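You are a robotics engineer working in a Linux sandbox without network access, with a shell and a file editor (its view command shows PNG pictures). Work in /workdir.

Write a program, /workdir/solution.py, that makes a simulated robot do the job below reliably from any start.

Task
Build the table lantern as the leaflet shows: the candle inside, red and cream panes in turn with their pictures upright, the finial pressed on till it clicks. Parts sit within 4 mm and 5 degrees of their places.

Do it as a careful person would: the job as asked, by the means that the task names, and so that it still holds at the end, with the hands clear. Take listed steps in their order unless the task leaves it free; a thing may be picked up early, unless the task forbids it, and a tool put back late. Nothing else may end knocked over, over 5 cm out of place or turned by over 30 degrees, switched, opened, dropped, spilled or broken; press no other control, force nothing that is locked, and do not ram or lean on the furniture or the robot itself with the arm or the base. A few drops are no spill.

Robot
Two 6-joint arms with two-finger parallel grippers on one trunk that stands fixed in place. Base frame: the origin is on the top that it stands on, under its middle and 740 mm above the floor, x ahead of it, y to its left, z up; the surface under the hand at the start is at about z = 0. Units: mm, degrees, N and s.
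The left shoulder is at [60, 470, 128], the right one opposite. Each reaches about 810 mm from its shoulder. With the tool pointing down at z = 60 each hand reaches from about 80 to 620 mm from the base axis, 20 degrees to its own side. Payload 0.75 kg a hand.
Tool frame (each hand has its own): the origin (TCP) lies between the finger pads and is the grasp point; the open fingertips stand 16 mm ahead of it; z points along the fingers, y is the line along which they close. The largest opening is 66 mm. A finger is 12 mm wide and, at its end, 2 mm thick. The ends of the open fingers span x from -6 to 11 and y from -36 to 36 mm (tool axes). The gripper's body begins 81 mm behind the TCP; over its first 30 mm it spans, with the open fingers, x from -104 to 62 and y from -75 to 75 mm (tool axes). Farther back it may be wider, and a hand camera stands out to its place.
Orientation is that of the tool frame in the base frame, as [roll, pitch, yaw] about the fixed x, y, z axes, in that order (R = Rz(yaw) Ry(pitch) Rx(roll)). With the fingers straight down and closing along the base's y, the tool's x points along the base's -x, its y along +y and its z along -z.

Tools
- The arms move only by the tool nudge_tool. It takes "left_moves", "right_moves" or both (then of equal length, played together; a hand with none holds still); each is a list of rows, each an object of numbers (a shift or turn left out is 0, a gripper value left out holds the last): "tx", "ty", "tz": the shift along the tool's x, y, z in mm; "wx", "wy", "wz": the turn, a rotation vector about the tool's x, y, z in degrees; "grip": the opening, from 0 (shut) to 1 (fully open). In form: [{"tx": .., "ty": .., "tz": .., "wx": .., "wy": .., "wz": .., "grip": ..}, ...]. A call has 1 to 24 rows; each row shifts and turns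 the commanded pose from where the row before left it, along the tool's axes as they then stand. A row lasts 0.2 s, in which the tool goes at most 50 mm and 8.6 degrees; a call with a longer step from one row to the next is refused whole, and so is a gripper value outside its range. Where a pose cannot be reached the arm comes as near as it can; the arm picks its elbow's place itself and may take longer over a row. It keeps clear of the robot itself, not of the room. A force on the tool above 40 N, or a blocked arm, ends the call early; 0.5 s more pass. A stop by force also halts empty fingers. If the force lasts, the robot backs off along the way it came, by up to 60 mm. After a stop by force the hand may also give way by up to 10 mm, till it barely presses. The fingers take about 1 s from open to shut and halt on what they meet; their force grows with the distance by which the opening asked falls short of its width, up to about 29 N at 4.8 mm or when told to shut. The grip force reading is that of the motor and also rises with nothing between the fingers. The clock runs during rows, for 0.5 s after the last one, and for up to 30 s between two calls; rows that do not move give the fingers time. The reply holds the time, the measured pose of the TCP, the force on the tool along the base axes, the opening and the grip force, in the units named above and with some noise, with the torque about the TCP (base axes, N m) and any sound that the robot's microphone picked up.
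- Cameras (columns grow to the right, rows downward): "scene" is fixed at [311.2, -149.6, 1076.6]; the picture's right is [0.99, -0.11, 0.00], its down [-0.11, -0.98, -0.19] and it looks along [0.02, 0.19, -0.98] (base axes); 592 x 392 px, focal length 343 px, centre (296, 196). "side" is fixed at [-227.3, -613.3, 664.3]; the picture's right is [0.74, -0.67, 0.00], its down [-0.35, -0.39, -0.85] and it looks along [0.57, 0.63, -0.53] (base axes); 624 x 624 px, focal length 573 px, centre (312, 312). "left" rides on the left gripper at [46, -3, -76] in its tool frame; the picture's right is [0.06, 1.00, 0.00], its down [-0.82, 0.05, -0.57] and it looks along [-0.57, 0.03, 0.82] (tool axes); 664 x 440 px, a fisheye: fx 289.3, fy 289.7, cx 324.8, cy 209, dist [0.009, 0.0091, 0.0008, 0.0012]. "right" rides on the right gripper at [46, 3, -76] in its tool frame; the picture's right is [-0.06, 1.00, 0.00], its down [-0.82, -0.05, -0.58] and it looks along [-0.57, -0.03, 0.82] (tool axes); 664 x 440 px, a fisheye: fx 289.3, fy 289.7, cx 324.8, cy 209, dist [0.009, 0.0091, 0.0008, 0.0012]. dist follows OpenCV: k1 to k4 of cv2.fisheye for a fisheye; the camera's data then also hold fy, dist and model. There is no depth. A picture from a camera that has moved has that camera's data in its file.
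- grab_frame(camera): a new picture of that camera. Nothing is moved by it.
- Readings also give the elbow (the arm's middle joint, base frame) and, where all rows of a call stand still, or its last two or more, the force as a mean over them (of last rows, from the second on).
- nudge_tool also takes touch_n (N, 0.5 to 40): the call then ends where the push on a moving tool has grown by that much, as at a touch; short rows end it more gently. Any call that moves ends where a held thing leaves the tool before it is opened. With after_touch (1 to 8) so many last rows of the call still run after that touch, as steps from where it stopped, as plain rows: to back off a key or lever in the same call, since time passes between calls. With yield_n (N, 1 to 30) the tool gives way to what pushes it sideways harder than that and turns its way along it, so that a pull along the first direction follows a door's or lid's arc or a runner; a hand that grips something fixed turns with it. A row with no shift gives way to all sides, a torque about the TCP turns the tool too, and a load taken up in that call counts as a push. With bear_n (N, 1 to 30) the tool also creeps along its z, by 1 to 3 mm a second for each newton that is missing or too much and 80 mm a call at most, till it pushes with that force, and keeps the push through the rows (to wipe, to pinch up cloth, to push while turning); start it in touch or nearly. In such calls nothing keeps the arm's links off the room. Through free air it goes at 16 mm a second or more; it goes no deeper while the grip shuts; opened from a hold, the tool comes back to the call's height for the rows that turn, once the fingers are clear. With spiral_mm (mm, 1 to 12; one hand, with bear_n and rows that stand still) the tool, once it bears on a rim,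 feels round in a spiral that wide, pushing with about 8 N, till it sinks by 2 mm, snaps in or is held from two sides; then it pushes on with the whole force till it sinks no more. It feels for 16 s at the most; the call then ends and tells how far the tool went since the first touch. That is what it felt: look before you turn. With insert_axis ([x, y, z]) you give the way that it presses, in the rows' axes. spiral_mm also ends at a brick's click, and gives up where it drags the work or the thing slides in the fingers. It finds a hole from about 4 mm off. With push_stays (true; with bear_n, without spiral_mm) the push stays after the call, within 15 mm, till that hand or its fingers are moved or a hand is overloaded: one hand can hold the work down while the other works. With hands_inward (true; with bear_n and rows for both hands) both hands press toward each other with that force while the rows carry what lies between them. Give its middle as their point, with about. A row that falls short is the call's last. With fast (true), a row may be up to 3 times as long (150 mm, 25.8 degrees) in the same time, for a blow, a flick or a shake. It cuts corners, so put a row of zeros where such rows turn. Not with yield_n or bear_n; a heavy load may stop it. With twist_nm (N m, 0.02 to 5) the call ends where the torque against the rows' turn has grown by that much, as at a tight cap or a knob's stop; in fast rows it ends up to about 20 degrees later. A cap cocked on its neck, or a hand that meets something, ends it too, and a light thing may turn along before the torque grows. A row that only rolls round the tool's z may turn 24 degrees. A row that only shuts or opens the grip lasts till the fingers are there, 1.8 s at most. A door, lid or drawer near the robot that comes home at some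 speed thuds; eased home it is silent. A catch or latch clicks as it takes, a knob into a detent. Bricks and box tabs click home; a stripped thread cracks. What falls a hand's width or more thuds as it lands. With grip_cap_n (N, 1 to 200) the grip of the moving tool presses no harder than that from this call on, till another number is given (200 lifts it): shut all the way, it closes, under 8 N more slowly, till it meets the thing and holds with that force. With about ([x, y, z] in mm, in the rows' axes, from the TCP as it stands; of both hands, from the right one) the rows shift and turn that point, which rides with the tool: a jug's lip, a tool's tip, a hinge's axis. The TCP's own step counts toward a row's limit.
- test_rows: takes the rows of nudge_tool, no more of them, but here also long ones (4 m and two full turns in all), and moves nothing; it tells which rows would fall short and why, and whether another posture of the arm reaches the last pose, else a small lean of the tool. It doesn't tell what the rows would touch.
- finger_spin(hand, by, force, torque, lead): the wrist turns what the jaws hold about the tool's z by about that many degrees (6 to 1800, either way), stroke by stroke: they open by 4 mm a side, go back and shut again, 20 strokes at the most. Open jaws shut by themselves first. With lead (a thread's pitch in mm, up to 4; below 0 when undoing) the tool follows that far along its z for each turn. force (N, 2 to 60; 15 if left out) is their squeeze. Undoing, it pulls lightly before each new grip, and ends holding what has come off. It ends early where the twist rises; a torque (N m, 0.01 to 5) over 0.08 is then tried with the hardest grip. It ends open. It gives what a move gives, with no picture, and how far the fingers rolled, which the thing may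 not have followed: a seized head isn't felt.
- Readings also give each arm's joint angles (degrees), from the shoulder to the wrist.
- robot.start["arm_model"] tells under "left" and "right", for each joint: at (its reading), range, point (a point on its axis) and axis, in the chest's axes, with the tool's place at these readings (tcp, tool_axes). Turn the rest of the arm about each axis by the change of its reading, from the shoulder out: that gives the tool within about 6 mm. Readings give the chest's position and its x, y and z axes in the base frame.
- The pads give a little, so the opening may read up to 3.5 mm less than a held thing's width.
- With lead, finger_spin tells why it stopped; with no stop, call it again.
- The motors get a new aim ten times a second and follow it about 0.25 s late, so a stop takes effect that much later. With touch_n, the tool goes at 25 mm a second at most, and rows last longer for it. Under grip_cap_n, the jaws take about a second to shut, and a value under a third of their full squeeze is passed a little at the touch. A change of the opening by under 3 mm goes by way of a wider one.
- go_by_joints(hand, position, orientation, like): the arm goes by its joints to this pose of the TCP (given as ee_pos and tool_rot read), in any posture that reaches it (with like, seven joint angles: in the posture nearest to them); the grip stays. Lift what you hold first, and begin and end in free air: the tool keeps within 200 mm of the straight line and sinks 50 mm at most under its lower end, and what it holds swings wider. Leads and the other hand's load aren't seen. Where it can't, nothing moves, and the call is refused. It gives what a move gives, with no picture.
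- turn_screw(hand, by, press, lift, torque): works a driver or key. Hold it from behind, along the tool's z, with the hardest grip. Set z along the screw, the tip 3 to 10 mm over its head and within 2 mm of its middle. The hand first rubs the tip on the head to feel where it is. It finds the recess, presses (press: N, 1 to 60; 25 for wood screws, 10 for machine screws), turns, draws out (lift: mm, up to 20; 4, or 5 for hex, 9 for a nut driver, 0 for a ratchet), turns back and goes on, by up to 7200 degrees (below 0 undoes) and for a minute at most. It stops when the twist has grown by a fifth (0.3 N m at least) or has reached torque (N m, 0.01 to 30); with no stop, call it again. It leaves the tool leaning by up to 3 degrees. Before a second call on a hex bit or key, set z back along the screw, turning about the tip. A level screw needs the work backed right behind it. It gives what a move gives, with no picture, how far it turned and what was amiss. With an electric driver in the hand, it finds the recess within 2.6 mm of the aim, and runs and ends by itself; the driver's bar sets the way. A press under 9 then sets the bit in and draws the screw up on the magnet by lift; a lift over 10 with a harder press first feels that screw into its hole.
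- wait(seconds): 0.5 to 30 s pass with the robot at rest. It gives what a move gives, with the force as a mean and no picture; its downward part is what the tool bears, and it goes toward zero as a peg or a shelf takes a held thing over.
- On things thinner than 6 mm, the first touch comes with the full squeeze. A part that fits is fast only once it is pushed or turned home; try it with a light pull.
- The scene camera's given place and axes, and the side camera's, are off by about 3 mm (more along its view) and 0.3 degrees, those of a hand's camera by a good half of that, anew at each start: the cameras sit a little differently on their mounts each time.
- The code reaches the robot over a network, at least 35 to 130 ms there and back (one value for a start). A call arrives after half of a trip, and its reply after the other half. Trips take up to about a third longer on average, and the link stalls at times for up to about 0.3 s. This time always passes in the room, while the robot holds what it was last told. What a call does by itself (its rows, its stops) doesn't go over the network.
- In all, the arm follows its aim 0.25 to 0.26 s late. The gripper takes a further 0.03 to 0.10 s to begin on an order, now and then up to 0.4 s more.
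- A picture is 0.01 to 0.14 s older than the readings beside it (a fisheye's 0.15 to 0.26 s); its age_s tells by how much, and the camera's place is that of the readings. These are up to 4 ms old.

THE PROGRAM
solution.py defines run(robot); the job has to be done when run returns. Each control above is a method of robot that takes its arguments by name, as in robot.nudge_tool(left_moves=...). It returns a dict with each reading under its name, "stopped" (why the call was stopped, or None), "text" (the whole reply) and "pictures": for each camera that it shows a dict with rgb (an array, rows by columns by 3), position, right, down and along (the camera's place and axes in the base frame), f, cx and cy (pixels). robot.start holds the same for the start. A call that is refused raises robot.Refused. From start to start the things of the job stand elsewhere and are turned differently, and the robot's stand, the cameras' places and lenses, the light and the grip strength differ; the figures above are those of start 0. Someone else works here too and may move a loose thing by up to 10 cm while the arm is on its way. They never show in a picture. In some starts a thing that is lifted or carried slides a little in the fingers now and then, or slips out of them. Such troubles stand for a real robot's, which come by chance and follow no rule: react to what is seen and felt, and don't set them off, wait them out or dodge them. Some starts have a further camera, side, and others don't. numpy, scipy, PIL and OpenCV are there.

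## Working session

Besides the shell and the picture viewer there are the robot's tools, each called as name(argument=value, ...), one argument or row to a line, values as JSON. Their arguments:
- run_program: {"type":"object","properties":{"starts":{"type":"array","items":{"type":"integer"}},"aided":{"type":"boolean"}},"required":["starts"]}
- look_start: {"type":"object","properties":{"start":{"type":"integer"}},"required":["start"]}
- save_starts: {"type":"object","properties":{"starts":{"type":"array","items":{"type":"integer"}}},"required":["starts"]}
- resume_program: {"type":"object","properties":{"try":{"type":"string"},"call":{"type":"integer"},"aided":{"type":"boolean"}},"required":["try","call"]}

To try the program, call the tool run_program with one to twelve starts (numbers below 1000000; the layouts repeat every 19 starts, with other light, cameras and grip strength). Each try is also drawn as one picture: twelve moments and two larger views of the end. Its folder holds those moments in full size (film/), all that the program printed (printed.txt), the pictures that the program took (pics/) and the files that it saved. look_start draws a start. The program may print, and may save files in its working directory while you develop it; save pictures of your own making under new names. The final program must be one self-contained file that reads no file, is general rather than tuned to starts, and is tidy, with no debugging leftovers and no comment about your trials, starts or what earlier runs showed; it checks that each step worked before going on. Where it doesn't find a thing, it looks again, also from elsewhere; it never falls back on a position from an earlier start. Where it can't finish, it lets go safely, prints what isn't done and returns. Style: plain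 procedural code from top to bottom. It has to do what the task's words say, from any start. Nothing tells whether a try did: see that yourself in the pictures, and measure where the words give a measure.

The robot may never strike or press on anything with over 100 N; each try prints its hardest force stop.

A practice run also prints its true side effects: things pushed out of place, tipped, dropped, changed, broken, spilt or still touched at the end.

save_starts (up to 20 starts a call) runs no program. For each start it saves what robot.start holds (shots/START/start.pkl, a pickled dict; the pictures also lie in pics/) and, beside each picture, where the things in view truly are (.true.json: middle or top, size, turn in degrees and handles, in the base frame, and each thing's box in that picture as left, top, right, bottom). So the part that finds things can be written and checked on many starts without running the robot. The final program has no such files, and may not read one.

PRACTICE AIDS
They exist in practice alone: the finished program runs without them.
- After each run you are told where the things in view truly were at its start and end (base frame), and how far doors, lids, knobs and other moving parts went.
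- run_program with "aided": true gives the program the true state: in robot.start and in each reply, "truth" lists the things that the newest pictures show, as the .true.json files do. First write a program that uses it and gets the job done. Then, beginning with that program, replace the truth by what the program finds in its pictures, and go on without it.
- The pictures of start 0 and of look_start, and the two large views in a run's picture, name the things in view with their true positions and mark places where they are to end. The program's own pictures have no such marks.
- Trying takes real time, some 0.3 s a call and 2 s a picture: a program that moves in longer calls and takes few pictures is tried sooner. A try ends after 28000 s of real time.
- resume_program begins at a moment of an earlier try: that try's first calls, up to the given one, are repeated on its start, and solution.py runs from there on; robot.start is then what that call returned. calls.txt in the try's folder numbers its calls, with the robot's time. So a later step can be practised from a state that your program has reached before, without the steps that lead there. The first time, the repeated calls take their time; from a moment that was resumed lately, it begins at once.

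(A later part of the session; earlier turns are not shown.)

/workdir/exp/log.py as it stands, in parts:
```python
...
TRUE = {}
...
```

```bash
cd /workdir && cat > dg.sh <<'EOF'
#!/bin/bash
for r in "$@"; do echo "#### $r"; grep -E "TRUE|sits off|==|Trouble|!!|try ->|locate|Not done|Error" runs/$r/log.txt | sed 's/^ *[0-9.]* *try -> True/T/; s/^ *[0-9.]* *try -> False/F/; s/.*sits off by/seen/; s/TRUE [a-z]* [a-z]* off/true/' | tr '\n' ';' | sed 's/  */ /g; s/\([0-9.]*\) == mount/\n\1/g; s/\[ /[/g'; echo; done
EOF
chmod +x dg.sh; ./dg.sh 017_start14 017_start5 | cut -c1-260; awk '/== mount post 1/{f=1} f' runs/017_start2/log.txt | cut -c1-150 | head -50
```

```text
#### 017_start14
 4.0 locate plinth; 30.4 locate roof; 59.3 locate finial; 63.4 locate candle; 
72.7 candle;F;F;F;F;Trouble: the candle does not go into its place.; 
144.6 candle;T;seen [-0.7 0.58 -0.12 -0.06 0.49 0.02]; true [0. -0.] foot 10.0 tilt 0 yaw 15.0; 
161.5 red pane 3;T;seen [0.36 -0.28 0.01 0.3 -0.26 -0.14]; true [-0.77 -0.2 ] foot 10.0 tilt 0 yaw -1.0; 
217.3 red pane 2;T;seen [0.52 0.36 0. -0.35 -0.2 0.11]; true [0.09 0.01] foot 10.0 tilt 0 yaw 0.0; 
265.8 red pane 1;T;seen [-0. 0.38 0.41 -0.03 2.08 0.03]; true [-1.67 -0.99] foot 10.0 tilt 3 yaw 0.0; 
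316.0 cream pane 3;T;seen [0.06 0.17 0.22 -0.03 -0.25 0.02]; true [0.3 0.07] foot 10.0 tilt 0 yaw 0.0; 
367.9 cream pane 2;T;seen [0.52 -0.11 0.28 0.12 -0.19 0.15]; true [0. -0.98] foot 10.0 tilt 0 yaw 0.0; 
425.2 cream pane 1;T;seen [0.08 -0.23 0.32 0.12 -0.27 -0.07]; true [0.56 -0.68] foot 10.0 tilt 0 yaw -1.0; 
485.3 post 1;T;seen [0.97 -0.15 0.19 -0.07 -0.58 -0. ]; true [0.18 -0.77] foot 14.0 tilt 0 yaw -0.0; 
538.3 post 2;T;seen [0.13 -0.08 0.53 0.1 -0.04 -0. ]; true [0.21 -0.02] foot 14.0 tilt 0 yaw 5.0; 
582.5 post 3;T;seen [1.09 1.3 -0.31 0.76 -0.32 0.04]; true [-0.54 -0.66] foot 14.0 tilt 0 yaw 14.0; 
643.5 post 4;T;seen [0.46 -0.01 -0.01 0.09 -0.26 0. ]; true [0.03 0.15] foot 14.0 tilt 0 yaw -16.0; 
691.9 post 5;T;seen [-0.13 -0.09 0.12 0.13 -0.16 -0. ]; true [-0.27 -1.35] foot 14.0 tilt 0 yaw -1.0; 
743.4 post 6;T;seen [-0.25 1.82 -0.42 1.19 0.16 0.07]; true [0.18 -0.77] foot 14.0 tilt 0 yaw 15.0; 
792.8 roof;T;seen [0.02 0. -0.02 -0. -0.02 -0. ]; true [0.42 -0.91] foot 126.0 tilt 0 yaw -30.0; 
843.2 finial;T; 886.2 !! None | snap [[1.0, -5.6, 4.6], [0.9, 0.9, 0.3]] [23.8, 50.0];Trouble: the finial does not click.; 
890.0 finial; 892.9 TRUE move lantern roof [184.0, 32.0, 162.0] -25.0 -> [182.0, 35.0, 191.0] -27.0 3; 892.9 locate roof; 897.2 TRUE move lantern roof [182.0, 35.0, 191.0] -27.0 -> [276.0, 464.0, 228.0] 43.0 1;Trouble: the roof cannot be found.; 
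937.9 finial; 944.0 TRUE move lantern roof [274.0, 464.0, 226.0] 42.0 -> [568.0, 329.0, 195.0] 33.0 0; 944.0 locate roof; 947.6 TRUE move lantern roof [568.0, 329.0, 195.0] 33.0 -> [276.0, 466.0, 226.0] 42.0 2;Trouble: the roof cannot be found.; 
982.9 finial; 991.1 TRUE move lantern roof [275.0, 466.0, 225.0] 42.0 -> [490.0, 295.0, 194.0] 138.0 1; 991.1 locate roof; 996.6 TRUE move lantern roof [490.0, 295.0, 194.0] 138.0 -> [280.0, 469.0, 227.0] 43.0 2;Trouble: the roof cannot be found.;
1031.8 finial;1038.1 TRUE move lantern roof [278.0, 469.0, 226.0] 43.0 -> [570.0, 342.0, 194.0] 33.0 1;1038.1 locate roof;1041.7 TRUE move lantern roof [570.0, 342.0, 194.0] 33.0 -> [279.0, 467.0, 225.0] 42.0 2;Trouble: the roof cannot be found.;Not done: the 
#### 017_start5
 4.6 locate plinth; 26.2 locate roof; 54.0 locate finial; 61.9 locate candle; 103.0 TRUE move lantern plinth [292.0, -24.0, 13.0] -98.0 -> [253.0, 29.0, 13.0] -101.0 0; 
103.0 candle;F;T;seen [-0.67 0.11 -0.06 0.12 0.23 0. ]; true [-0.95 0.33] foot 10.0 tilt 0 yaw 0.0; 
165.0 red pane 2;T;seen [0.59 0.48 0.01 0.17 -2.26 0.08]; true [-2.1 0.09] foot 10.0 tilt 2 yaw 0.0; 
219.8 red pane 1;T;seen [-0.3 0.27 0.14 0.06 -0.2 0.1 ]; true [0.91 -1.22] foot 10.0 tilt 0 yaw 0.0; 
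267.6 red pane 3;F;F;F;F;Trouble: the red pane 3 does not go into its place.; 
348.9 red pane 3;F;T;seen [0.55 0.35 0.16 -0.05 -0.32 0.1 ]; true [0.13 -1.09] foot 10.0 tilt 0 yaw -0.0; 
388.6 cream pane 3;T;seen [0.3 0.13 0.2 0.08 -0.34 -0.01]; true [-0.06 -0.11] foot 10.0 tilt 0 yaw 0.0; 
443.3 cream pane 1;T;seen [0.16 -0.16 -0.07 -0.05 -0.14 0.23]; true [-0.5 -1.12] foot 10.0 tilt 0 yaw 0.0; 
498.6 cream pane 2;T;seen [-0.01 0.5 -0.05 0.1 -1.82 0.04]; true [1.68 -1.21] foot 10.0 tilt 2 yaw 0.0; 
550.5 post 1;T;seen [0.13 -0.28 -0.08 -0.11 -0.07 -0.01]; true [-0.05 0.35] foot 14.0 tilt 0 yaw -1.0; 
599.3 post 2;T;seen [1.18 0.48 -0.89 0.29 -0.09 0.02]; true [0.29 -0.36] foot 14.0 tilt 0 yaw -30.0; 
650.7 post 3;T;seen [0.37 0.53 0.37 0.18 -0.35 0.02]; true [0.73 0.29] foot 14.0 tilt 0 yaw 15.0; 
702.4 post 4;T;seen [0.91 0.66 -0.19 0.18 -0.37 0.02]; true [-0.54 -0.33] foot 14.0 tilt 0 yaw 15.0; 
757.0 post 5;T;seen [-0.09 1.12 -1.07 0.37 0.37 0.05]; true [0.29 -0.36] foot 14.0 tilt 0 yaw -30.0; 
814.1 post 6;T;seen [-0.42 0.9 1.87 0.15 -0.5 0.04]; true [-0.15 -1.06] foot 14.0 tilt 0 yaw -15.0; 
869.1 roof;T;seen [0.04 0. -0.04 0.01 -0.04 -0. ]; true [0.95 -0.33] foot 126.0 tilt 0 yaw -30.0; 
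920.0 finial;T; 966.9 !! None | snap [[0.9, 0.1, 0.1], [6.1, 14.8, 7.0]] [22.4, 23.4];Trouble: the finial does not click.; 
971.0 finial; 974.0 TRUE move lantern roof [253.0, 29.0, 162.0] -41.0 -> [254.0, 28.0, 190.0] -40.0 3; 974.0 locate roof; 978.8 TRUE move lantern roof [254.0, 28.0, 190.0] -40.0 -> [255.0, -471.0, 230.0] -105.0 1;Trouble: the roof cannot be found.;
1020.2 finial;1030.3 TRUE move lantern roof [254.0, -471.0, 228.0] -105.0 -> [250.0, 30.0, 192.0] -41.0 1;1030.3 locate roof;1034.9 TRUE move lantern roof [250.0, 30.0, 192.0] -41.0 -> [258.0, -472.0, 229.0] -106.0 0;Trouble: the roof cannot be found.;
1076.7 finial;1086.7 TRUE move lantern roof [257.0, -472.0, 228.0] -106.0 -> [249.0, 28.0, 192.0] -40.0 1;1086.7 locate roof;1091.5 TRUE move lantern roof [249.0, 28.0, 192.0] -40.0 -> [260.0, -471.0, 227.0] -106.0 1;Trouble: the roof cannot be found.;
1132.5 finial;1142.5 TRUE move lantern roof [258.0, -471.0, 226.0] -106.0 -> [251.0, 28.0, 193.0] -41.0 1;1142.5 locate roof;1147.3 TRUE move lantern roof [251.0, 28.0, 193.0] -41.0 -> [260.0, -472.0, 227.0] -106.0 1;Trouble: the roof cannot be found.;Not done
 498.9 == mount post 1
 498.9  plan post 1 {'cost': 0.5, 'side': 'left', 'grasp': 28, 'first': 300.0, 'second': 0.0}
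 500.9   grip left 30 30.4
 502.5   travel left [239. 202. 202.] [-0.95 -0.73  2.36] [ 53. -25. 124.   8.  52.  -8.]
     fit 76 rack 1.00 135 [ 0.09 -0.26  0.13  0.06 -0.01 -0.08]
     fit 76 post 0.77 84 [-0.46 -0.6  -0.05  0.36  0.2  -0.02]
     fit 77 rack 1.00 161 [-0.34 -0.16  0.16  0.05  0.05  0.06]
     fit 77 post 0.57 107 [ 0.26 -1.79 -0.55 -0.58 -0.27 -0.03]
 509.1   settle [ 0.28 -0.1   0.42] [ 0.03 -0.05  0.18]
 510.6   grip left 0 11.5
     fit 78 post 0.67 129 [-0.57 -0.16  0.32  0.6   0.82  0.01]
 518.7   travel left [187. -21. 282.] [ -1.49  -2.46 -12.  ] [ 83.  18.  61. -18.  83.  50.]
     fit 79 post 0.81 129 [-0.25  0.08  0.03 -0.05  0.13  0.  ]
     fit 79 post 0.78 130 [-0.86 -0.25  0.87 -0.09  0.84  0.02]
     fit 79 plinth 0.78 92 [ 0.   -0.85 -0.13 -0.13  0.02  0.02]
 523.8   settle [-1.13 -0.94 -3.38] [ 0.37  0.63 -0.37]
     fit 80 post 0.77 129 [-0.16  0.22  0.05  0.09  0.03 -0.  ]
     fit 80 post 0.75 130 [-1.07  0.02  1.04 -0.05  0.78 -0.01]
     fit 80 plinth 0.00 0 [0. 0. 0. 0. 0. 0.]
Trouble: the post 1 does not go into its place.
 528.4 == mount post 1
 531.7   travel left [187. -22. 282.] [-4.88  0.22 -1.65] [ 84.  17.  61. -19.  83.  51.]
     fit 81 post 0.80 129 [ 0.18 -0.03 -0.06 -0.03 -0.06 -0.  ]
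     fit 81 post 0.81 130 [-0.81 -0.05  0.72  0.03  0.86  0.  ]
     fit 81 plinth 0.80 93 [-0.36 -0.54 -0.32 -0.1   0.04  0.09]
     fit 82 post 0.74 129 [-0.05  0.16 -0.01  0.07 -0.04 -0.  ]
     fit 82 post 0.74 130 [-0.95  0.17  1.06 -0.05  0.59 -0.01]
     fit 82 plinth 0.00 0 [0. 0. 0. 0. 0. 0.]
Trouble: the post 1 does not go into its place.
 540.2 == mount post 1
 543.5   travel left [187. -22. 282.] [-5.34 -1.3   1.27] [ 84.  17.  60. -19.  83.  51.]
     fit 83 post 0.78 129 [ 0.1  -0.02  0.01 -0.   -0.01  0.  ]
     fit 83 post 0.77 130 [-0.72  0.06  0.61  0.13  0.87 -0.  ]
     fit 83 plinth 0.80 93 [-0.41  0.01 -0.29 -0.03  0.06  0.14]
 548.6   settle [ 0.22 -0.18  0.05] [ 0.03  0.23 -0.14]
     fit 84 post 0.80 129 [-0.07  0.18 -0.02  0.1  -0.01 -0.  ]
     fit 84 post 0.76 130 [-0.9   0.31  0.93  0.09  0.66  0.  ]
     fit 84 plinth 0.00 0 [0. 0. 0. 0. 0. 0.]
Trouble: the post 1 does not go into its place.
 553.5 == mount post 1
 556.9   travel left [187. -22. 282.] [-4.31 -1.34  0.19] [ 83.  17.  60. -19.  83.  51.]
     fit 85 post 0.78 129 [ 0.08 -0.06  0.01 -0.07 -0.03 -0.  ]
     fit 85 post 0.77 130 [-0.75  0.22  0.72  0.12  0.76 -0.01]
     fit 85 plinth 0.79 94 [-0.13 -0.33 -0.18 -0.06  0.02  0.09]
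     fit 86 post 0.78 129 [-0.13  0.19  0.06  0.08  0.01  0.  ]
     fit 86 post 0.76 129 [-0.95  0.46  1.02  0.12  0.6  -0.  ]
     fit 86 plinth 0.00 0 [0. 0. 0. 0. 0. 0.]
Trouble: the post 1 does not go into its place.
 565.6 == mount post 1
 568.9   travel left [187. -22. 282.] [-4.04 -1.39 -1.38] [ 83.  17.  61. -19.  83.  51.]
```

```bash
cd /workdir && awk '/== mount candle/{f=1} /== mount red/{f=0} f' runs/017_start14/log.txt | cut -c1-150; awk '/== mount red pane 3/{f=1} /== mount cream/{f=0} f' runs/017_start5/log.txt | cut -c1-150
```

```text
  72.7 == mount candle
  72.7  plan candle {'cost': 0.01, 'side': 'right', 'grasp': 10, 'first': 60.0, 'second': 90.0}
  75.5   grip right 62 62.0
  76.9   travel right [ 141. -149.  117.] [ 0.49 -2.   -1.59] [ 76.  -7. 121.  -1.  57.  23.]
     fit 12 candle 0.96 120 [ 0.44 -0.43 -0.24 -0.03  0.04 -0.01]
     fit 13 candle 0.91 116 [-0.13 -0.02  1.45  0.11 -0.08  0.02]
  84.7   settle [0.44 0.04 0.16] [ 0.1  -0.03 -0.23]
  86.2   grip right 0 36.6
     fit 14 candle 0.82 94 [ 0.54  0.07  0.18  0.18 -0.22  0.  ]
  92.9   travel right [180.  32.  93.] [ 0.69 -1.82 -2.51] [76. 28. 77.  1. 66. 16.]
     fit 15 candle 0.92 91 [-0.08 -0.02  0.07  0.09 -0.01 -0.  ]
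     fit 15 candle 0.92 91 [ 0.44  0.1   0.24  0.28 -0.18 -0.  ]
     fit 15 plinth 0.98 193 [ 0.25 -0.36  0.07 -0.11  0.03  0.01]
  97.9   settle [-0.65  0.71 -1.09] [-0.29  0.12 -0.16]
     fit 16 candle 0.90 91 [-0.11  0.01 -0.    0.03  0.06 -0.  ]
     fit 16 candle 0.89 90 [ 0.33  0.1   0.26  0.34 -0.18  0.  ]
     fit 16 plinth 0.99 182 [ 0.41 -0.26 -0.26 -0.08 -0.03  0.04]
 106.2   settle [ 0.08 -0.5  -2.75] [-0.15 -0.18 -0.21]
 106.2   try from [-0.43 -0.29 19.25 -0.22  0.07 -0.21] in hand [ 0.23 -0.26  0.25 -0.01 -0.36  0.  ]
 107.6   go_on [-0.72  1.57  5.58  0.46 -0.5   0.16] [1.2, 0.6, 4.4]
 108.8   try -> False
     fit 17 candle 0.90 91 [-0.05 -0.01  0.01 -0.1   0.04 -0.  ]
     fit 17 candle 0.90 91 [ 0.29  0.1   0.24  0.18 -0.09  0.  ]
     fit 17 plinth 0.98 182 [ 0.15 -0.01  0.25  0.02 -0.04  0.01]
 117.1   settle [-0.42 -0.04 -0.39] [-0.08 -0.05 -0.07]
 117.1   try from [-0.2   0.35 21.61 -0.07  0.05 -0.07] in hand [ 0.21 -0.22  0.26 -0.01 -0.25  0.  ]
 118.7   go_on [-0.7   0.85  6.21  0.55 -0.15 -0.06] [1.4, 3.4, 2.5]
 119.6   try -> False
 121.0   settle [0.55 0.28 0.5 ] [ 0.06 -0.01 -0.16]
     fit 18 candle 0.89 90 [-0.01 -0.   -0.03  0.01  0.01  0.  ]
     fit 18 candle 0.90 91 [ 0.28  0.1   0.22  0.22 -0.1  -0.  ]
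     fit 18 plinth 0.97 184 [ 0.1  -0.3  -0.06 -0.04  0.01 -0.08]
 129.3   settle [-0.03  0.    0.73] [ 0.08  0.09 -0.05]
 129.3   try from [-0.03  0.03 22.73  0.11 -0.03 -0.05] in hand [ 0.2  -0.21  0.23 -0.   -0.25  0.  ]
 131.1   go_on [ 0.29 -0.01  5.56  0.61 -0.18 -0.06] [-0.8, -0.6, 1.3]
 132.2   try -> False
 133.6   settle [ 0.2  -0.53  0.55] [ 0.06 -0.13  0.22]
     fit 19 candle 0.92 91 [-0.02 -0.    0.01  0.02 -0.03  0.  ]
     fit 19 candle 0.92 90 [ 0.26  0.09  0.25  0.26 -0.16  0.  ]
     fit 19 plinth 0.97 184 [ 0.01  0.14 -0.05  0.   -0.02  0.02]
 140.7   settle [-0.43  0.46  0.32] [0.14 0.04 0.17]
 140.7   try from [ 0.24  0.57 22.32  0.09 -0.11  0.17] in hand [ 0.19 -0.2   0.24 -0.02 -0.28  0.  ]
 142.2   go_on [ 0.21  0.7   5.27  0.25 -0.22 -0.4 ] [-0.1, 1.4, 13.8]
 143.4   try -> False
Trouble: the candle does not go into its place.
 144.6 == mount candle
 146.3   travel right [180.  32.  93.] [-0.48 -0.73 -1.92] [76. 28. 77.  1. 66. 16.]
     fit 20 candle 0.92 90 [ 0.01 -0.   -0.03  0.03 -0.01 -0.  ]
     fit 20 candle 0.92 90 [ 0.27  0.09  0.22  0.3  -0.17 -0.  ]
     fit 20 plinth 0.98 177 [-0.01  0.08  0.11  0.   -0.01  0.02]
 151.5   settle [0.57 0.14 0.44] [ 0.09  0.07 -0.24]
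     fit 21 candle 0.91 90 [ 0.01 -0.    0.06  0.02 -0.08  0.  ]
     fit 21 candle 0.91 91 [ 0.29  0.09  0.31  0.4  -0.32  0.  ]
     fit 21 plinth 0.97 184 [ 0.24 -0.03 -0.22 -0.05 -0.04 -0.03]
 152.5   try from [ 0.28 -0.4  21.42  0.   -0.04 -0.21] in hand [ 0.2  -0.22  0.27 -0.08 -0.36  0.  ]
 154.6   go_on [ 0.14 -0.62  1.51  0.12 -0.04 -0.13] [0.7, 0.4, 1.7]
 156.0   go_on [ 0.3  -0.41  0.    0.21 -0.06 -0.05] [1.3, 0.8, 3.6]
     fit 22 candle 0.75 57 [-0.22 -0.44  0.04 -0.63  0.26 -0.  ]
     fit 22 candle 0.79 58 [ 0.43 -0.02  0.43  0.46 -0.79  0.  ]
     fit 22 plinth 0.96 191 [ 0.04 -0.22 -0.05  0.02  0.05 -0.01]
 157.0   try -> True
 158.8   grip right 50 50.6
     fit 23 plinth 0.99 288 [ 0.02 -0.04  0.14  0.01 -0.02 -0.07]
     fit 23 candle 0.93 80 [-0.82 -0.39 -0.12 -0.47  0.15  0.02]
candle sits off by [-0.7   0.58 -0.12 -0.06  0.49  0.02]
   TRUE battery candle off [ 0. -0.] foot 10.0 tilt 0 yaw 15.0
 267.6 == mount red pane 3
 267.6  plan red pane 3 {'cost': 1.27, 'side': 'left', 'grasp': 20, 'first': 180.0, 'second': 180.0}
 269.5   grip left 62 62.4
 272.8   travel left [289. 356. 187.] [-0.63  0.39  2.45] [  21.   -7.  108.    9.   95. -158.]
     fit 39 rack 1.00 222 [-0.19  0.22  0.22 -0.16  0.21 -0.04]
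     fit 39 pane 0.95 243 [-0.63  0.36  0.41 -0.16  0.36 -0.05]
     fit 40 rack 1.00 236 [-0.51  0.4   0.04 -0.26  0.14  0.1 ]
     fit 40 pane 0.80 243 [-0.35  0.32  0.31 -0.16  0.32 -0.09]
 281.2   settle [ 0.35 -0.01 -0.66] [-0.31 -0.08 -0.05]
 282.8   grip left 0 48.4
     fit 41 pane 0.96 255 [ 0.45  0.01 -0.31 -0.28 -0.34  0.37]
 296.2   travel left [150.  52. 269.] [-2.19 -0.31 -4.02] [ 88.  10.  73. -19.  90.  76.]
     fit 42 pane 0.95 255 [ 0.24 -0.06  0.17 -0.07 -0.26 -0.03]
     fit 42 pane 0.95 255 [-0.2   0.02 -0.13  0.26  0.01  0.34]
     fit 42 plinth 0.99 142 [ 0.72  0.41 -0.22  0.03 -0.05  0.08]
     fit 43 pane 0.97 256 [-0.06 -0.02 -0.08 -0.05  0.11 -0.09]
     fit 43 pane 0.97 256 [-0.27 -0.   -0.23  0.21  0.13  0.26]
     fit 43 plinth 0.99 160 [ 0.11 -0.03 -0.25 -0.   -0.08  0.04]
 304.6   settle [-0.29  0.57 -1.  ] [-0.   -0.04 -0.23]
 307.3   settle [-0.59 -0.63  0.49] [-0.05  0.26  0.23]
     fit 44 pane 0.88 256 [-0.03  0.08 -0.02  0.05  0.04  0.06]
     fit 44 pane 0.88 256 [-0.3   0.09 -0.24  0.28  0.17  0.32]
     fit 44 plinth 0.97 157 [ 0.17  0.23 -0.16  0.03  0.   -0.01]
 316.0   settle [-1.7   0.64 -2.36] [ 0.18  0.3  -0.13]
 316.0   try from [-1.79  0.33 19.64  0.12  0.33 -0.13] in hand [-0.31  0.03 -0.24  0.24  0.21  0.32]
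 317.4   go_on [ 1.34 -0.56  6.03 -0.42 -0.45  0.07] [-0.7, -0.9, 6.9]
 318.6   try -> False
     fit 45 pane 0.88 256 [-0.06 -0.01 -0.01 -0.03  0.03 -0.07]
     fit 45 pane 0.88 256 [-0.35  0.07 -0.24  0.24  0.2   0.24]
     fit 45 plinth 0.99 157 [ 0.2  -0.12  0.18 -0.   -0.07  0.02]
 324.5   settle [ 0.02 -0.31  0.41] [-0.07  0.13  0.23]
 324.5   try from [ 0.1  -0.3  22.41 -0.09  0.11  0.23] in hand [-0.36  0.01 -0.25  0.2   0.24  0.25]
 326.1   go_on [ 0.95  0.82  4.55 -0.45  0.07  0.14] [-0.7, -2.2, 4.5]
 327.4   try -> False
     fit 46 pane 0.88 256 [-0.06  0.04  0.01  0.02  0.02 -0.01]
     fit 46 pane 0.88 256 [-0.41  0.11 -0.23  0.26  0.22  0.23]
     fit 46 plinth 0.98 157 [ 0.22 -0.1  -0.17 -0.01 -0.04  0.03]
 336.2   settle [ 0.59 -0.56  0.11] [-0.08 -0.16 -0.41]
 336.2   try from [ 0.69 -0.45 22.11 -0.05 -0.17 -0.41] in hand [-0.42  0.04 -0.23  0.22  0.27  0.24]
 337.8   go_on [ 0.46  0.21  4.57 -0.44 -0.03  0.02] [0.0, 2.0, 4.4]
 339.1   try -> False
     fit 47 pane 0.88 256 [ 0.01 -0.    0.01 -0.01 -0.    0.02]
     fit 47 pane 0.88 256 [-0.4   0.11 -0.23  0.25  0.22  0.25]
     fit 47 plinth 0.99 158 [ 0.01 -0.23  0.19 -0.02 -0.05  0.02]
 345.1   settle [ 0.32  0.28 -0.06] [ 0.   -0.19  0.26]
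 345.1   try from [ 0.28  0.32 21.94  0.04 -0.19  0.26] in hand [-0.41  0.04 -0.23  0.21  0.26  0.26]
 346.7   go_on [ 0.59 -1.33  5.78 -0.52 -0.51 -0.26] [-1.0, -4.1, 8.7]
 347.9   try -> False
Trouble: the red pane 3 does not go into its place.
 348.9 == mount red pane 3
 351.3   travel left [151.  52. 269.] [-4.36  2.13  0.28] [ 88.  10.  73. -18.  91.  76.]
     fit 48 pane 0.90 256 [-0.51  0.16  0.13  0.1   0.22  0.07]
     fit 48 pane 0.90 256 [-0.91  0.27 -0.08  0.35  0.43  0.34]
     fit 48 plinth 1.00 95 [ 0.64  0.25  0.16  0.07 -0.1  -0.06]
 355.7   settle [-0.54 -1.06 -0.52] [ 0.   -0.09 -0.29]
     fit 49 pane 0.96 256 [ 0.06 -0.   -0.12 -0.02  0.04  0.01]
     fit 49 pane 0.96 256 [-0.85  0.25 -0.24  0.33  0.49  0.34]
     fit 49 plinth 0.98 160 [-0.27  0.11 -0.23  0.02  0.02  0.08]
 362.9   settle [ 0.03 -0.94  1.06] [-0.27 -0.13 -0.  ]
 365.1   settle [-0.53  0.44 -0.08] [-0.11  0.26 -0.09]
     fit 50 pane 0.87 256 [-0.    0.   -0.02  0.02  0.01 -0.07]
     fit 50 pane 0.87 256 [-0.86  0.27 -0.25  0.35  0.5   0.26]
     fit 50 plinth 0.98 155 [ 0.2  -0.08  0.07 -0.04 -0.08  0.04]
 373.9   settle [-0.29 -0.07  1.38] [-0.24  0.29 -0.11]
 373.9   try from [-0.25 -0.13 23.38 -0.29  0.24 -0.11] in hand [-0.89  0.11 -0.24  0.25  0.55  0.27]
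 375.7   go_on [ 3.94  0.26  5.69 -0.45 -1.04 -0.06] [0.1, -2.6, 15.0]
 376.9   try -> False
     fit 51 pane 0.88 256 [-2.29  0.87  0.17  0.49  1.27  0.07]
     fit 51 pane 0.88 256 [-3.15  1.14 -0.09  0.85  1.77  0.35]
     fit 51 plinth 0.95 154 [-0.1  -0.2   0.12 -0.03 -0.06  0.02]
 380.0   settle [-0.17 -0.06  0.21] [ 0.05 -0.13  0.19]
 380.0   try from [-0.13 -0.09 22.21  0.07 -0.12  0.19] in hand [-3.3   0.54 -0.05  0.51  1.89  0.34]
 381.6   go_on [ 0.56 -0.09  0.6  -0.06 -0.23 -0.  ] [-0.4, -1.9, 2.2]
 382.8   go_on [ 0.65  0.52 -0.37  0.03 -0.26  0.01] [0.0, -2.7, 3.5]
     fit 52 pane 0.94 218 [ 0.2  -0.03  0.12 -0.03 -0.18 -0.06]
     fit 52 pane 0.94 218 [-2.94  1.1  -0.04  0.8   1.58  0.28]
     fit 52 plinth 0.99 159 [-0.05  0.08  0.09 -0.02 -0.07 -0.02]
 383.9   try -> True
 385.9   grip left 55 55.4
     fit 53 plinth 0.96 212 [ 0.16 -0.17  0.19 -0.04 -0.13 -0.03]
     fit 53 pane 0.92 241 [ 0.6   0.24  0.16 -0.1  -0.31  0.1 ]
red pane 3 sits off by [ 0.55  0.35  0.16 -0.05 -0.32  0.1 ]
   TRUE red pane off [ 0.13 -1.09] foot 10.0 tilt 0 yaw -0.0
```

```bash
cd /workdir && for r in 14 5; do awk '/== mount roof/{f=1} /does not click/{if(f)exit} f' runs/017_start$r/log.txt | cut -c1-150; done; grep -n -i snap runs/017_start14/calls.txt | cut -c1-400
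```

```text
 792.8 == mount roof
 792.8  plan roof {'cost': 0.01, 'side': 'right', 'grasp': 10, 'first': 60.0, 'second': 60.0}
 797.1   travel left [270. 470. 268.] [ 0.06 -2.3   4.36] [ -0. -35. 113.   2.  87.   2.]
 801.4   travel right [180.  33. 220.] [-3.47  1.25  0.28] [78. 29. 50. -4. 94. 46.]
     fit 120 plinth 0.73 49 [-0.86 -0.53 -0.28 -0.11  0.12  0.16]
 803.8   travel right [179.  33. 206.] [ 0.78  2.95 -3.43] [78. 29. 54. -4. 91. 47.]
     fit 121 plinth 0.61 49 [-0.47  0.41 -0.07  0.07  0.07 -0.04]
 806.5   grip right 60 59.6
 809.3   travel right [ 371. -227.  137.] [-0.54  0.53  6.04] [ 37.   2. 105.   2.  62.  12.]
     fit 122 roof 0.87 422 [0.01 0.32 0.09 0.12 0.07 0.08]
     fit 123 roof 0.89 361 [-0.13  0.06 -0.43 -0.01  0.1   0.1 ]
 818.6   settle [ 0.6   0.21 -0.92] [-0.22  0.04  0.11]
 820.3   grip right 0 33.0
     fit 124 roof 0.84 283 [ 0.28  0.24  0.02  0.17 -0.19 -0.13]
 828.3   travel right [179.  34. 218.] [ -2.97   2.38 -10.34] [ 74.  28.  53.   5.  91. -16.]
     fit 125 roof 0.77 282 [ 0.06  0.05 -0.03 -0.01  0.04 -0.05]
     fit 125 roof 0.77 282 [-0.03  0.41 -0.02  0.24  0.12 -0.17]
 833.4   settle [ 0.14 -0.21 -1.68] [ 0.05 -0.04  0.17]
     fit 126 roof 0.77 282 [ 0.01 -0.01  0.01 -0.01  0.04 -0.02]
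     fit 126 roof 0.77 282 [-0.02  0.4   0.01  0.23  0.16 -0.19]
 834.5   try from [-0.33 -0.02 16.13 -0.   -0.04  0.15] in hand [ 0.4  -0.02  0.    0.13 -0.24 -0.19]
 836.5   go_on [ 0.2   0.4   1.02  0.23 -0.    0.35] [5.3, 15.6, 1.7]
 837.7   go_on [-0.6  -0.74 -0.41 -0.06  0.28 -0.04] [4.9, 17.2, 1.0]
     fit 127 roof 0.78 282 [-0.    0.07 -0.04  0.07 -0.04 -0.02]
     fit 127 roof 0.77 282 [-0.03  0.47 -0.04  0.3   0.11 -0.21]
 838.7   try -> True
 840.6   grip right 50 50.0
     fit 128 roof 0.86 361 [-1.32 -0.67 -0.52  0.1   0.06 -0.17]
     fit 128 roof 0.86 360 [-0.    0.02 -0.02  0.02  0.   -0.  ]
roof sits off by [ 0.02  0.   -0.02 -0.   -0.02 -0.  ]
   TRUE lantern roof off [ 0.42 -0.91] foot 126.0 tilt 0 yaw -30.0
 843.2 == mount finial
 843.2  plan finial {'cost': 0.02, 'side': 'left', 'grasp': 10, 'first': 285.0, 'second': 195.0}
 845.2   grip left 42 41.5
 849.4   travel right [ 270. -470.  268.] [-7.33  0.82  7.01] [ -3. -37. 114.   4.  91.   3.]
 852.8   travel left [383.  78.  91.] [ 0.16 -3.35  2.09] [ 50.  27.  79.   5.  62. -24.]
     fit 129 finial 0.79 182 [-0.91  1.78  0.11 -0.26 -0.22  0.02]
     fit 130 finial 0.90 193 [-0.36  0.18  0.02  0.1  -0.02 -0.  ]
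 860.6   settle [-0.01 -0.9  -0.4 ] [-0.08  0.02  0.18]
 862.1   grip left 0 24.0
     fit 131 finial 0.77 141 [-0.83 -0.51 -0.27  0.04 -0.02 -0.  ]
 870.2   travel left [179.  33. 237.] [-1.39  2.43 -3.64] [76. 11. 75.  0. 81.  8.]
     fit 132 finial 0.74 141 [ 0.   -0.06 -0.03 -0.25  0.   -0.  ]
     fit 132 finial 0.73 141 [-0.79 -0.66 -0.27 -0.38  0.04 -0.  ]
     fit 132 roof 0.75 296 [-0.23  0.38 -0.37 -0.12 -0.19  0.18]
 875.3   settle [ 0.62 -0.69 -0.29] [ 0.05 -0.12  0.11]
     fit 133 finial 0.72 141 [-0.03 -0.09 -0.03 -0.06  0.13 -0.  ]
     fit 133 finial 0.70 141 [-0.83 -0.77 -0.33 -0.36  0.22 -0.  ]
     fit 133 roof 0.81 281 [ 0.39 -0.11 -0.53 -0.17 -0.18  0.04]
 879.6   settle [ 0.19 -0.03  0.71] [-0.16 -0.3   0.07]
 879.6   try from [ 0.17  0.21 19.71  0.22 -0.25  0.07] in hand [ 0.42 -1.01 -0.33 -0.2  -0.22 -0.  ]
 881.3   go_on [-0.58  0.28  2.2  -0.2  -0.21  0.03] [2.5, -10.9, 2.5]
 882.7   go_on [-0.47  0.01  1.96 -0.42 -0.21  0.09] [1.8, -7.8, 2.4]
     fit 134 finial 0.71 141 [ 0.04 -0.1  -0.09  0.    0.03 -0.  ]
     fit 134 finial 0.71 141 [-0.76 -0.84 -0.4  -0.3   0.13 -0.  ]
     fit 134 roof 0.78 273 [ 0.07  0.23 -0.6  -0.15 -0.15 -0.  ]
 883.8   try -> True
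 885.2   go_on [ 0.1  -0.41  2.25 -0.22  0.01 -0.03] [1.7, -7.5, 4.2]
 886.2 !! None | snap [[1.0, -5.6, 4.6], [0.9, 0.9, 0.3]] [23.8, 50.0]
 886.2   go_on [ 0.21 -0.51  1.54 -0.31 -0.04  0.17] [1.0, -5.6, 4.6]
 887.1   go_on [-0.   -0.11  2.44 -0.31 -0.04  0.07] [1.1, -7.8, 8.0]
 888.1   go_on [ 0.1  -0.01  2.54 -0.27 -0.12 -0.01] [1.6, -6.5, 9.1]
 889.1   go_on [-0.2   0.38  2.42 -0.4  -0.08  0.07] [1.5, -7.0, 11.8]
 890.0   go_on [ 0.09 -0.11  2.44 -0.31 -0.03 -0.03] [1.7, -4.9, 12.3]
 869.1 == mount roof
 869.1  plan roof {'cost': 0.08, 'side': 'right', 'grasp': 10, 'first': 0.0, 'second': 60.0}
 872.8   travel left [270. 470. 268.] [-1.94 -2.24  3.15] [ -0. -35. 114.   3.  88.  -1.]
 876.9   travel right [252.  34. 220.] [-3.54  1.35  3.76] [66. 32. 44.  5. 96. -7.]
     fit 126 plinth 0.88 51 [-0.98 -1.54 -0.38 -0.21  0.12  0.07]
 879.4   travel right [252.  33. 206.] [ 2.63  1.05 -3.22] [66. 32. 48.  5. 93. -7.]
     fit 127 plinth 0.96 52 [-0.43 -0.84 -0.33 -0.14  0.06  0.  ]
 882.3   grip right 60 59.5
 885.4   travel right [ 329. -274.  137.] [ 0.9  -3.55  4.9 ] [ 34. -10. 119.   2.  63.  10.]
     fit 128 roof 0.82 428 [ 0.58 -0.26  0.03  0.1  -0.02  0.05]
     fit 129 roof 0.81 366 [ 0.44  0.23 -0.35  0.07  0.16 -0.  ]
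 893.7   settle [ 0.29 -0.5  -0.37] [-0.14  0.11 -0.09]
 895.3   grip right 0 33.0
     fit 130 roof 0.81 289 [ 0.61  0.7  -0.02  0.12 -0.23 -0.03]
 904.4   travel right [252.  33. 220.] [ -2.8    3.44 -12.65] [67. 34. 44.  5. 97. -7.]
     fit 131 roof 0.73 289 [-0.04 -0.02 -0.08  0.01 -0.02 -0.02]
     fit 131 roof 0.73 289 [-0.18  0.9  -0.12  0.27 -0.08 -0.04]
 908.5   settle [ 0.26 -0.61 -1.87] [-0.35 -0.13  0.14]
     fit 132 roof 0.74 289 [ 0.01  0.    0.01  0.   -0.01 -0.02]
     fit 132 roof 0.74 289 [-0.17  0.91 -0.1   0.28 -0.08 -0.07]
 911.6   settle [-0.09 -0.26 -0.07] [-0.11  0.    0.04]
 911.6   try from [-0.27  0.04 17.93 -0.02  0.1   0.04] in hand [ 0.86  0.32 -0.09 -0.04 -0.28 -0.07]
 913.2   go_on [ 0.11  0.5  -1.03  0.08 -0.08  0.12] [8.5, 16.8, 2.4]
 914.2   go_on [-0.27 -0.02  0.27  0.07 -0.09  0.19] [7.7, 17.0, 2.0]
     fit 133 roof 0.72 289 [ 0.    0.01 -0.01  0.    0.02 -0.01]
     fit 133 roof 0.71 289 [-0.16  0.92 -0.1   0.28 -0.06 -0.08]
 915.3   try -> True
 917.3   grip right 50 49.9
     fit 134 roof 0.81 365 [-0.11 -0.47 -0.94  0.14 -0.01  0.1 ]
     fit 134 roof 0.81 363 [ 0.01  0.04 -0.04  0.04  0.   -0.  ]
roof sits off by [ 0.04  0.   -0.04  0.01 -0.04 -0.  ]
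   TRUE lantern roof off [ 0.95 -0.33] foot 126.0 tilt 0 yaw -30.0
 920.0 == mount finial
 920.0  plan finial {'cost': 0.23, 'side': 'right', 'grasp': 10, 'first': 60.0, 'second': 345.0}
 922.2   grip right 42 42.1
 926.5   travel right [  72. -140.   93.] [ 1.28 -2.57  4.1 ] [ 88.  -6. 124.  -3.  55.  39.]
     fit 135 finial 0.82 182 [ 1.27  1.54 -0.17  0.37  0.22  0.01]
     fit 136 finial 0.76 194 [ 0.2   0.24 -0.97 -0.23  0.24 -0.01]
 936.1   settle [-0.32  0.77  0.13] [-0.05 -0.02 -0.28]
 938.0   grip right 0 23.4
     fit 137 finial 0.67 136 [-0.25  0.45 -0.15 -0.23 -0.12 -0.  ]
 947.0   travel right [252.  32. 237.] [-2.71  2.85 -5.7 ] [67. 33. 40.  3. 99.  8.]
     fit 138 finial 0.70 136 [-0.04  0.08 -0.13  0.1   0.1  -0.  ]
     fit 138 finial 0.68 135 [-0.36  0.56 -0.33 -0.06  0.06  0.  ]
     fit 138 roof 0.69 297 [-0.08  0.14 -0.97  0.16 -0.07  0.1 ]
 952.5   settle [-0.43 -0.3   0.28] [0.27 0.15 0.03]
     fit 139 finial 0.77 136 [ 0.05 -0.12  0.3   0.17 -0.12 -0.  ]
     fit 139 finial 0.78 136 [-0.28  0.35  0.11  0.1  -0.23 -0.  ]
     fit 139 roof 0.74 273 [ 0.31 -0.03 -0.76  0.05  0.03  0.08]
 959.8   settle [-0.52 -0.01  0.76] [0.05 0.1  0.02]
 959.8   try from [-0.22  0.48 19.76  0.12 -0.01  0.02] in hand [ 0.24  0.42  0.01 -0.13 -0.11  0.  ]
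 961.6   go_on [-0.67  0.43  1.17  0.05  0.07  0.08] [7.4, 16.7, 4.5]
 962.8   go_on [-0.84  0.1   2.38  0.6  -0.01 -0.25] [7.0, 14.6, 6.4]
     fit 140 finial 0.66 137 [ 0.06  0.08 -0.05  0.09 -0.07 -0.  ]
     fit 140 finial 0.65 137 [-0.22  0.47  0.01  0.19 -0.24 -0.  ]
     fit 140 roof 0.72 262 [-0.65 -0.03 -0.54  0.01  0.12 -0.01]
 963.9   try -> True
 965.7   go_on [ 0.02 -0.5   2.57  0.26 -0.15  0.04] [4.0, 8.5, 2.4]
 966.9 !! None | snap [[0.9, 0.1, 0.1], [6.1, 14.8, 7.0]] [22.4, 23.4]
 966.9   go_on [-0.   -0.    1.43  0.09 -0.05 -0.07] [6.1, 14.8, 7.0]
 967.9   go_on [ 0.19  0.1   2.44  0.17 -0.1   0.02] [5.7, 12.9, 8.7]
 968.9   go_on [ 0.1   0.09  2.45  0.3  -0.07  0.05] [5.7, 12.5, 9.0]
 969.9   go_on [-0.01 -0.    2.47  0.26 -0.15  0.03] [5.0, 11.4, 11.2]
 971.0   go_on [-0.01 -0.01  2.48  0.4  -0.12 -0.04] [5.1, 10.0, 12.6]
```

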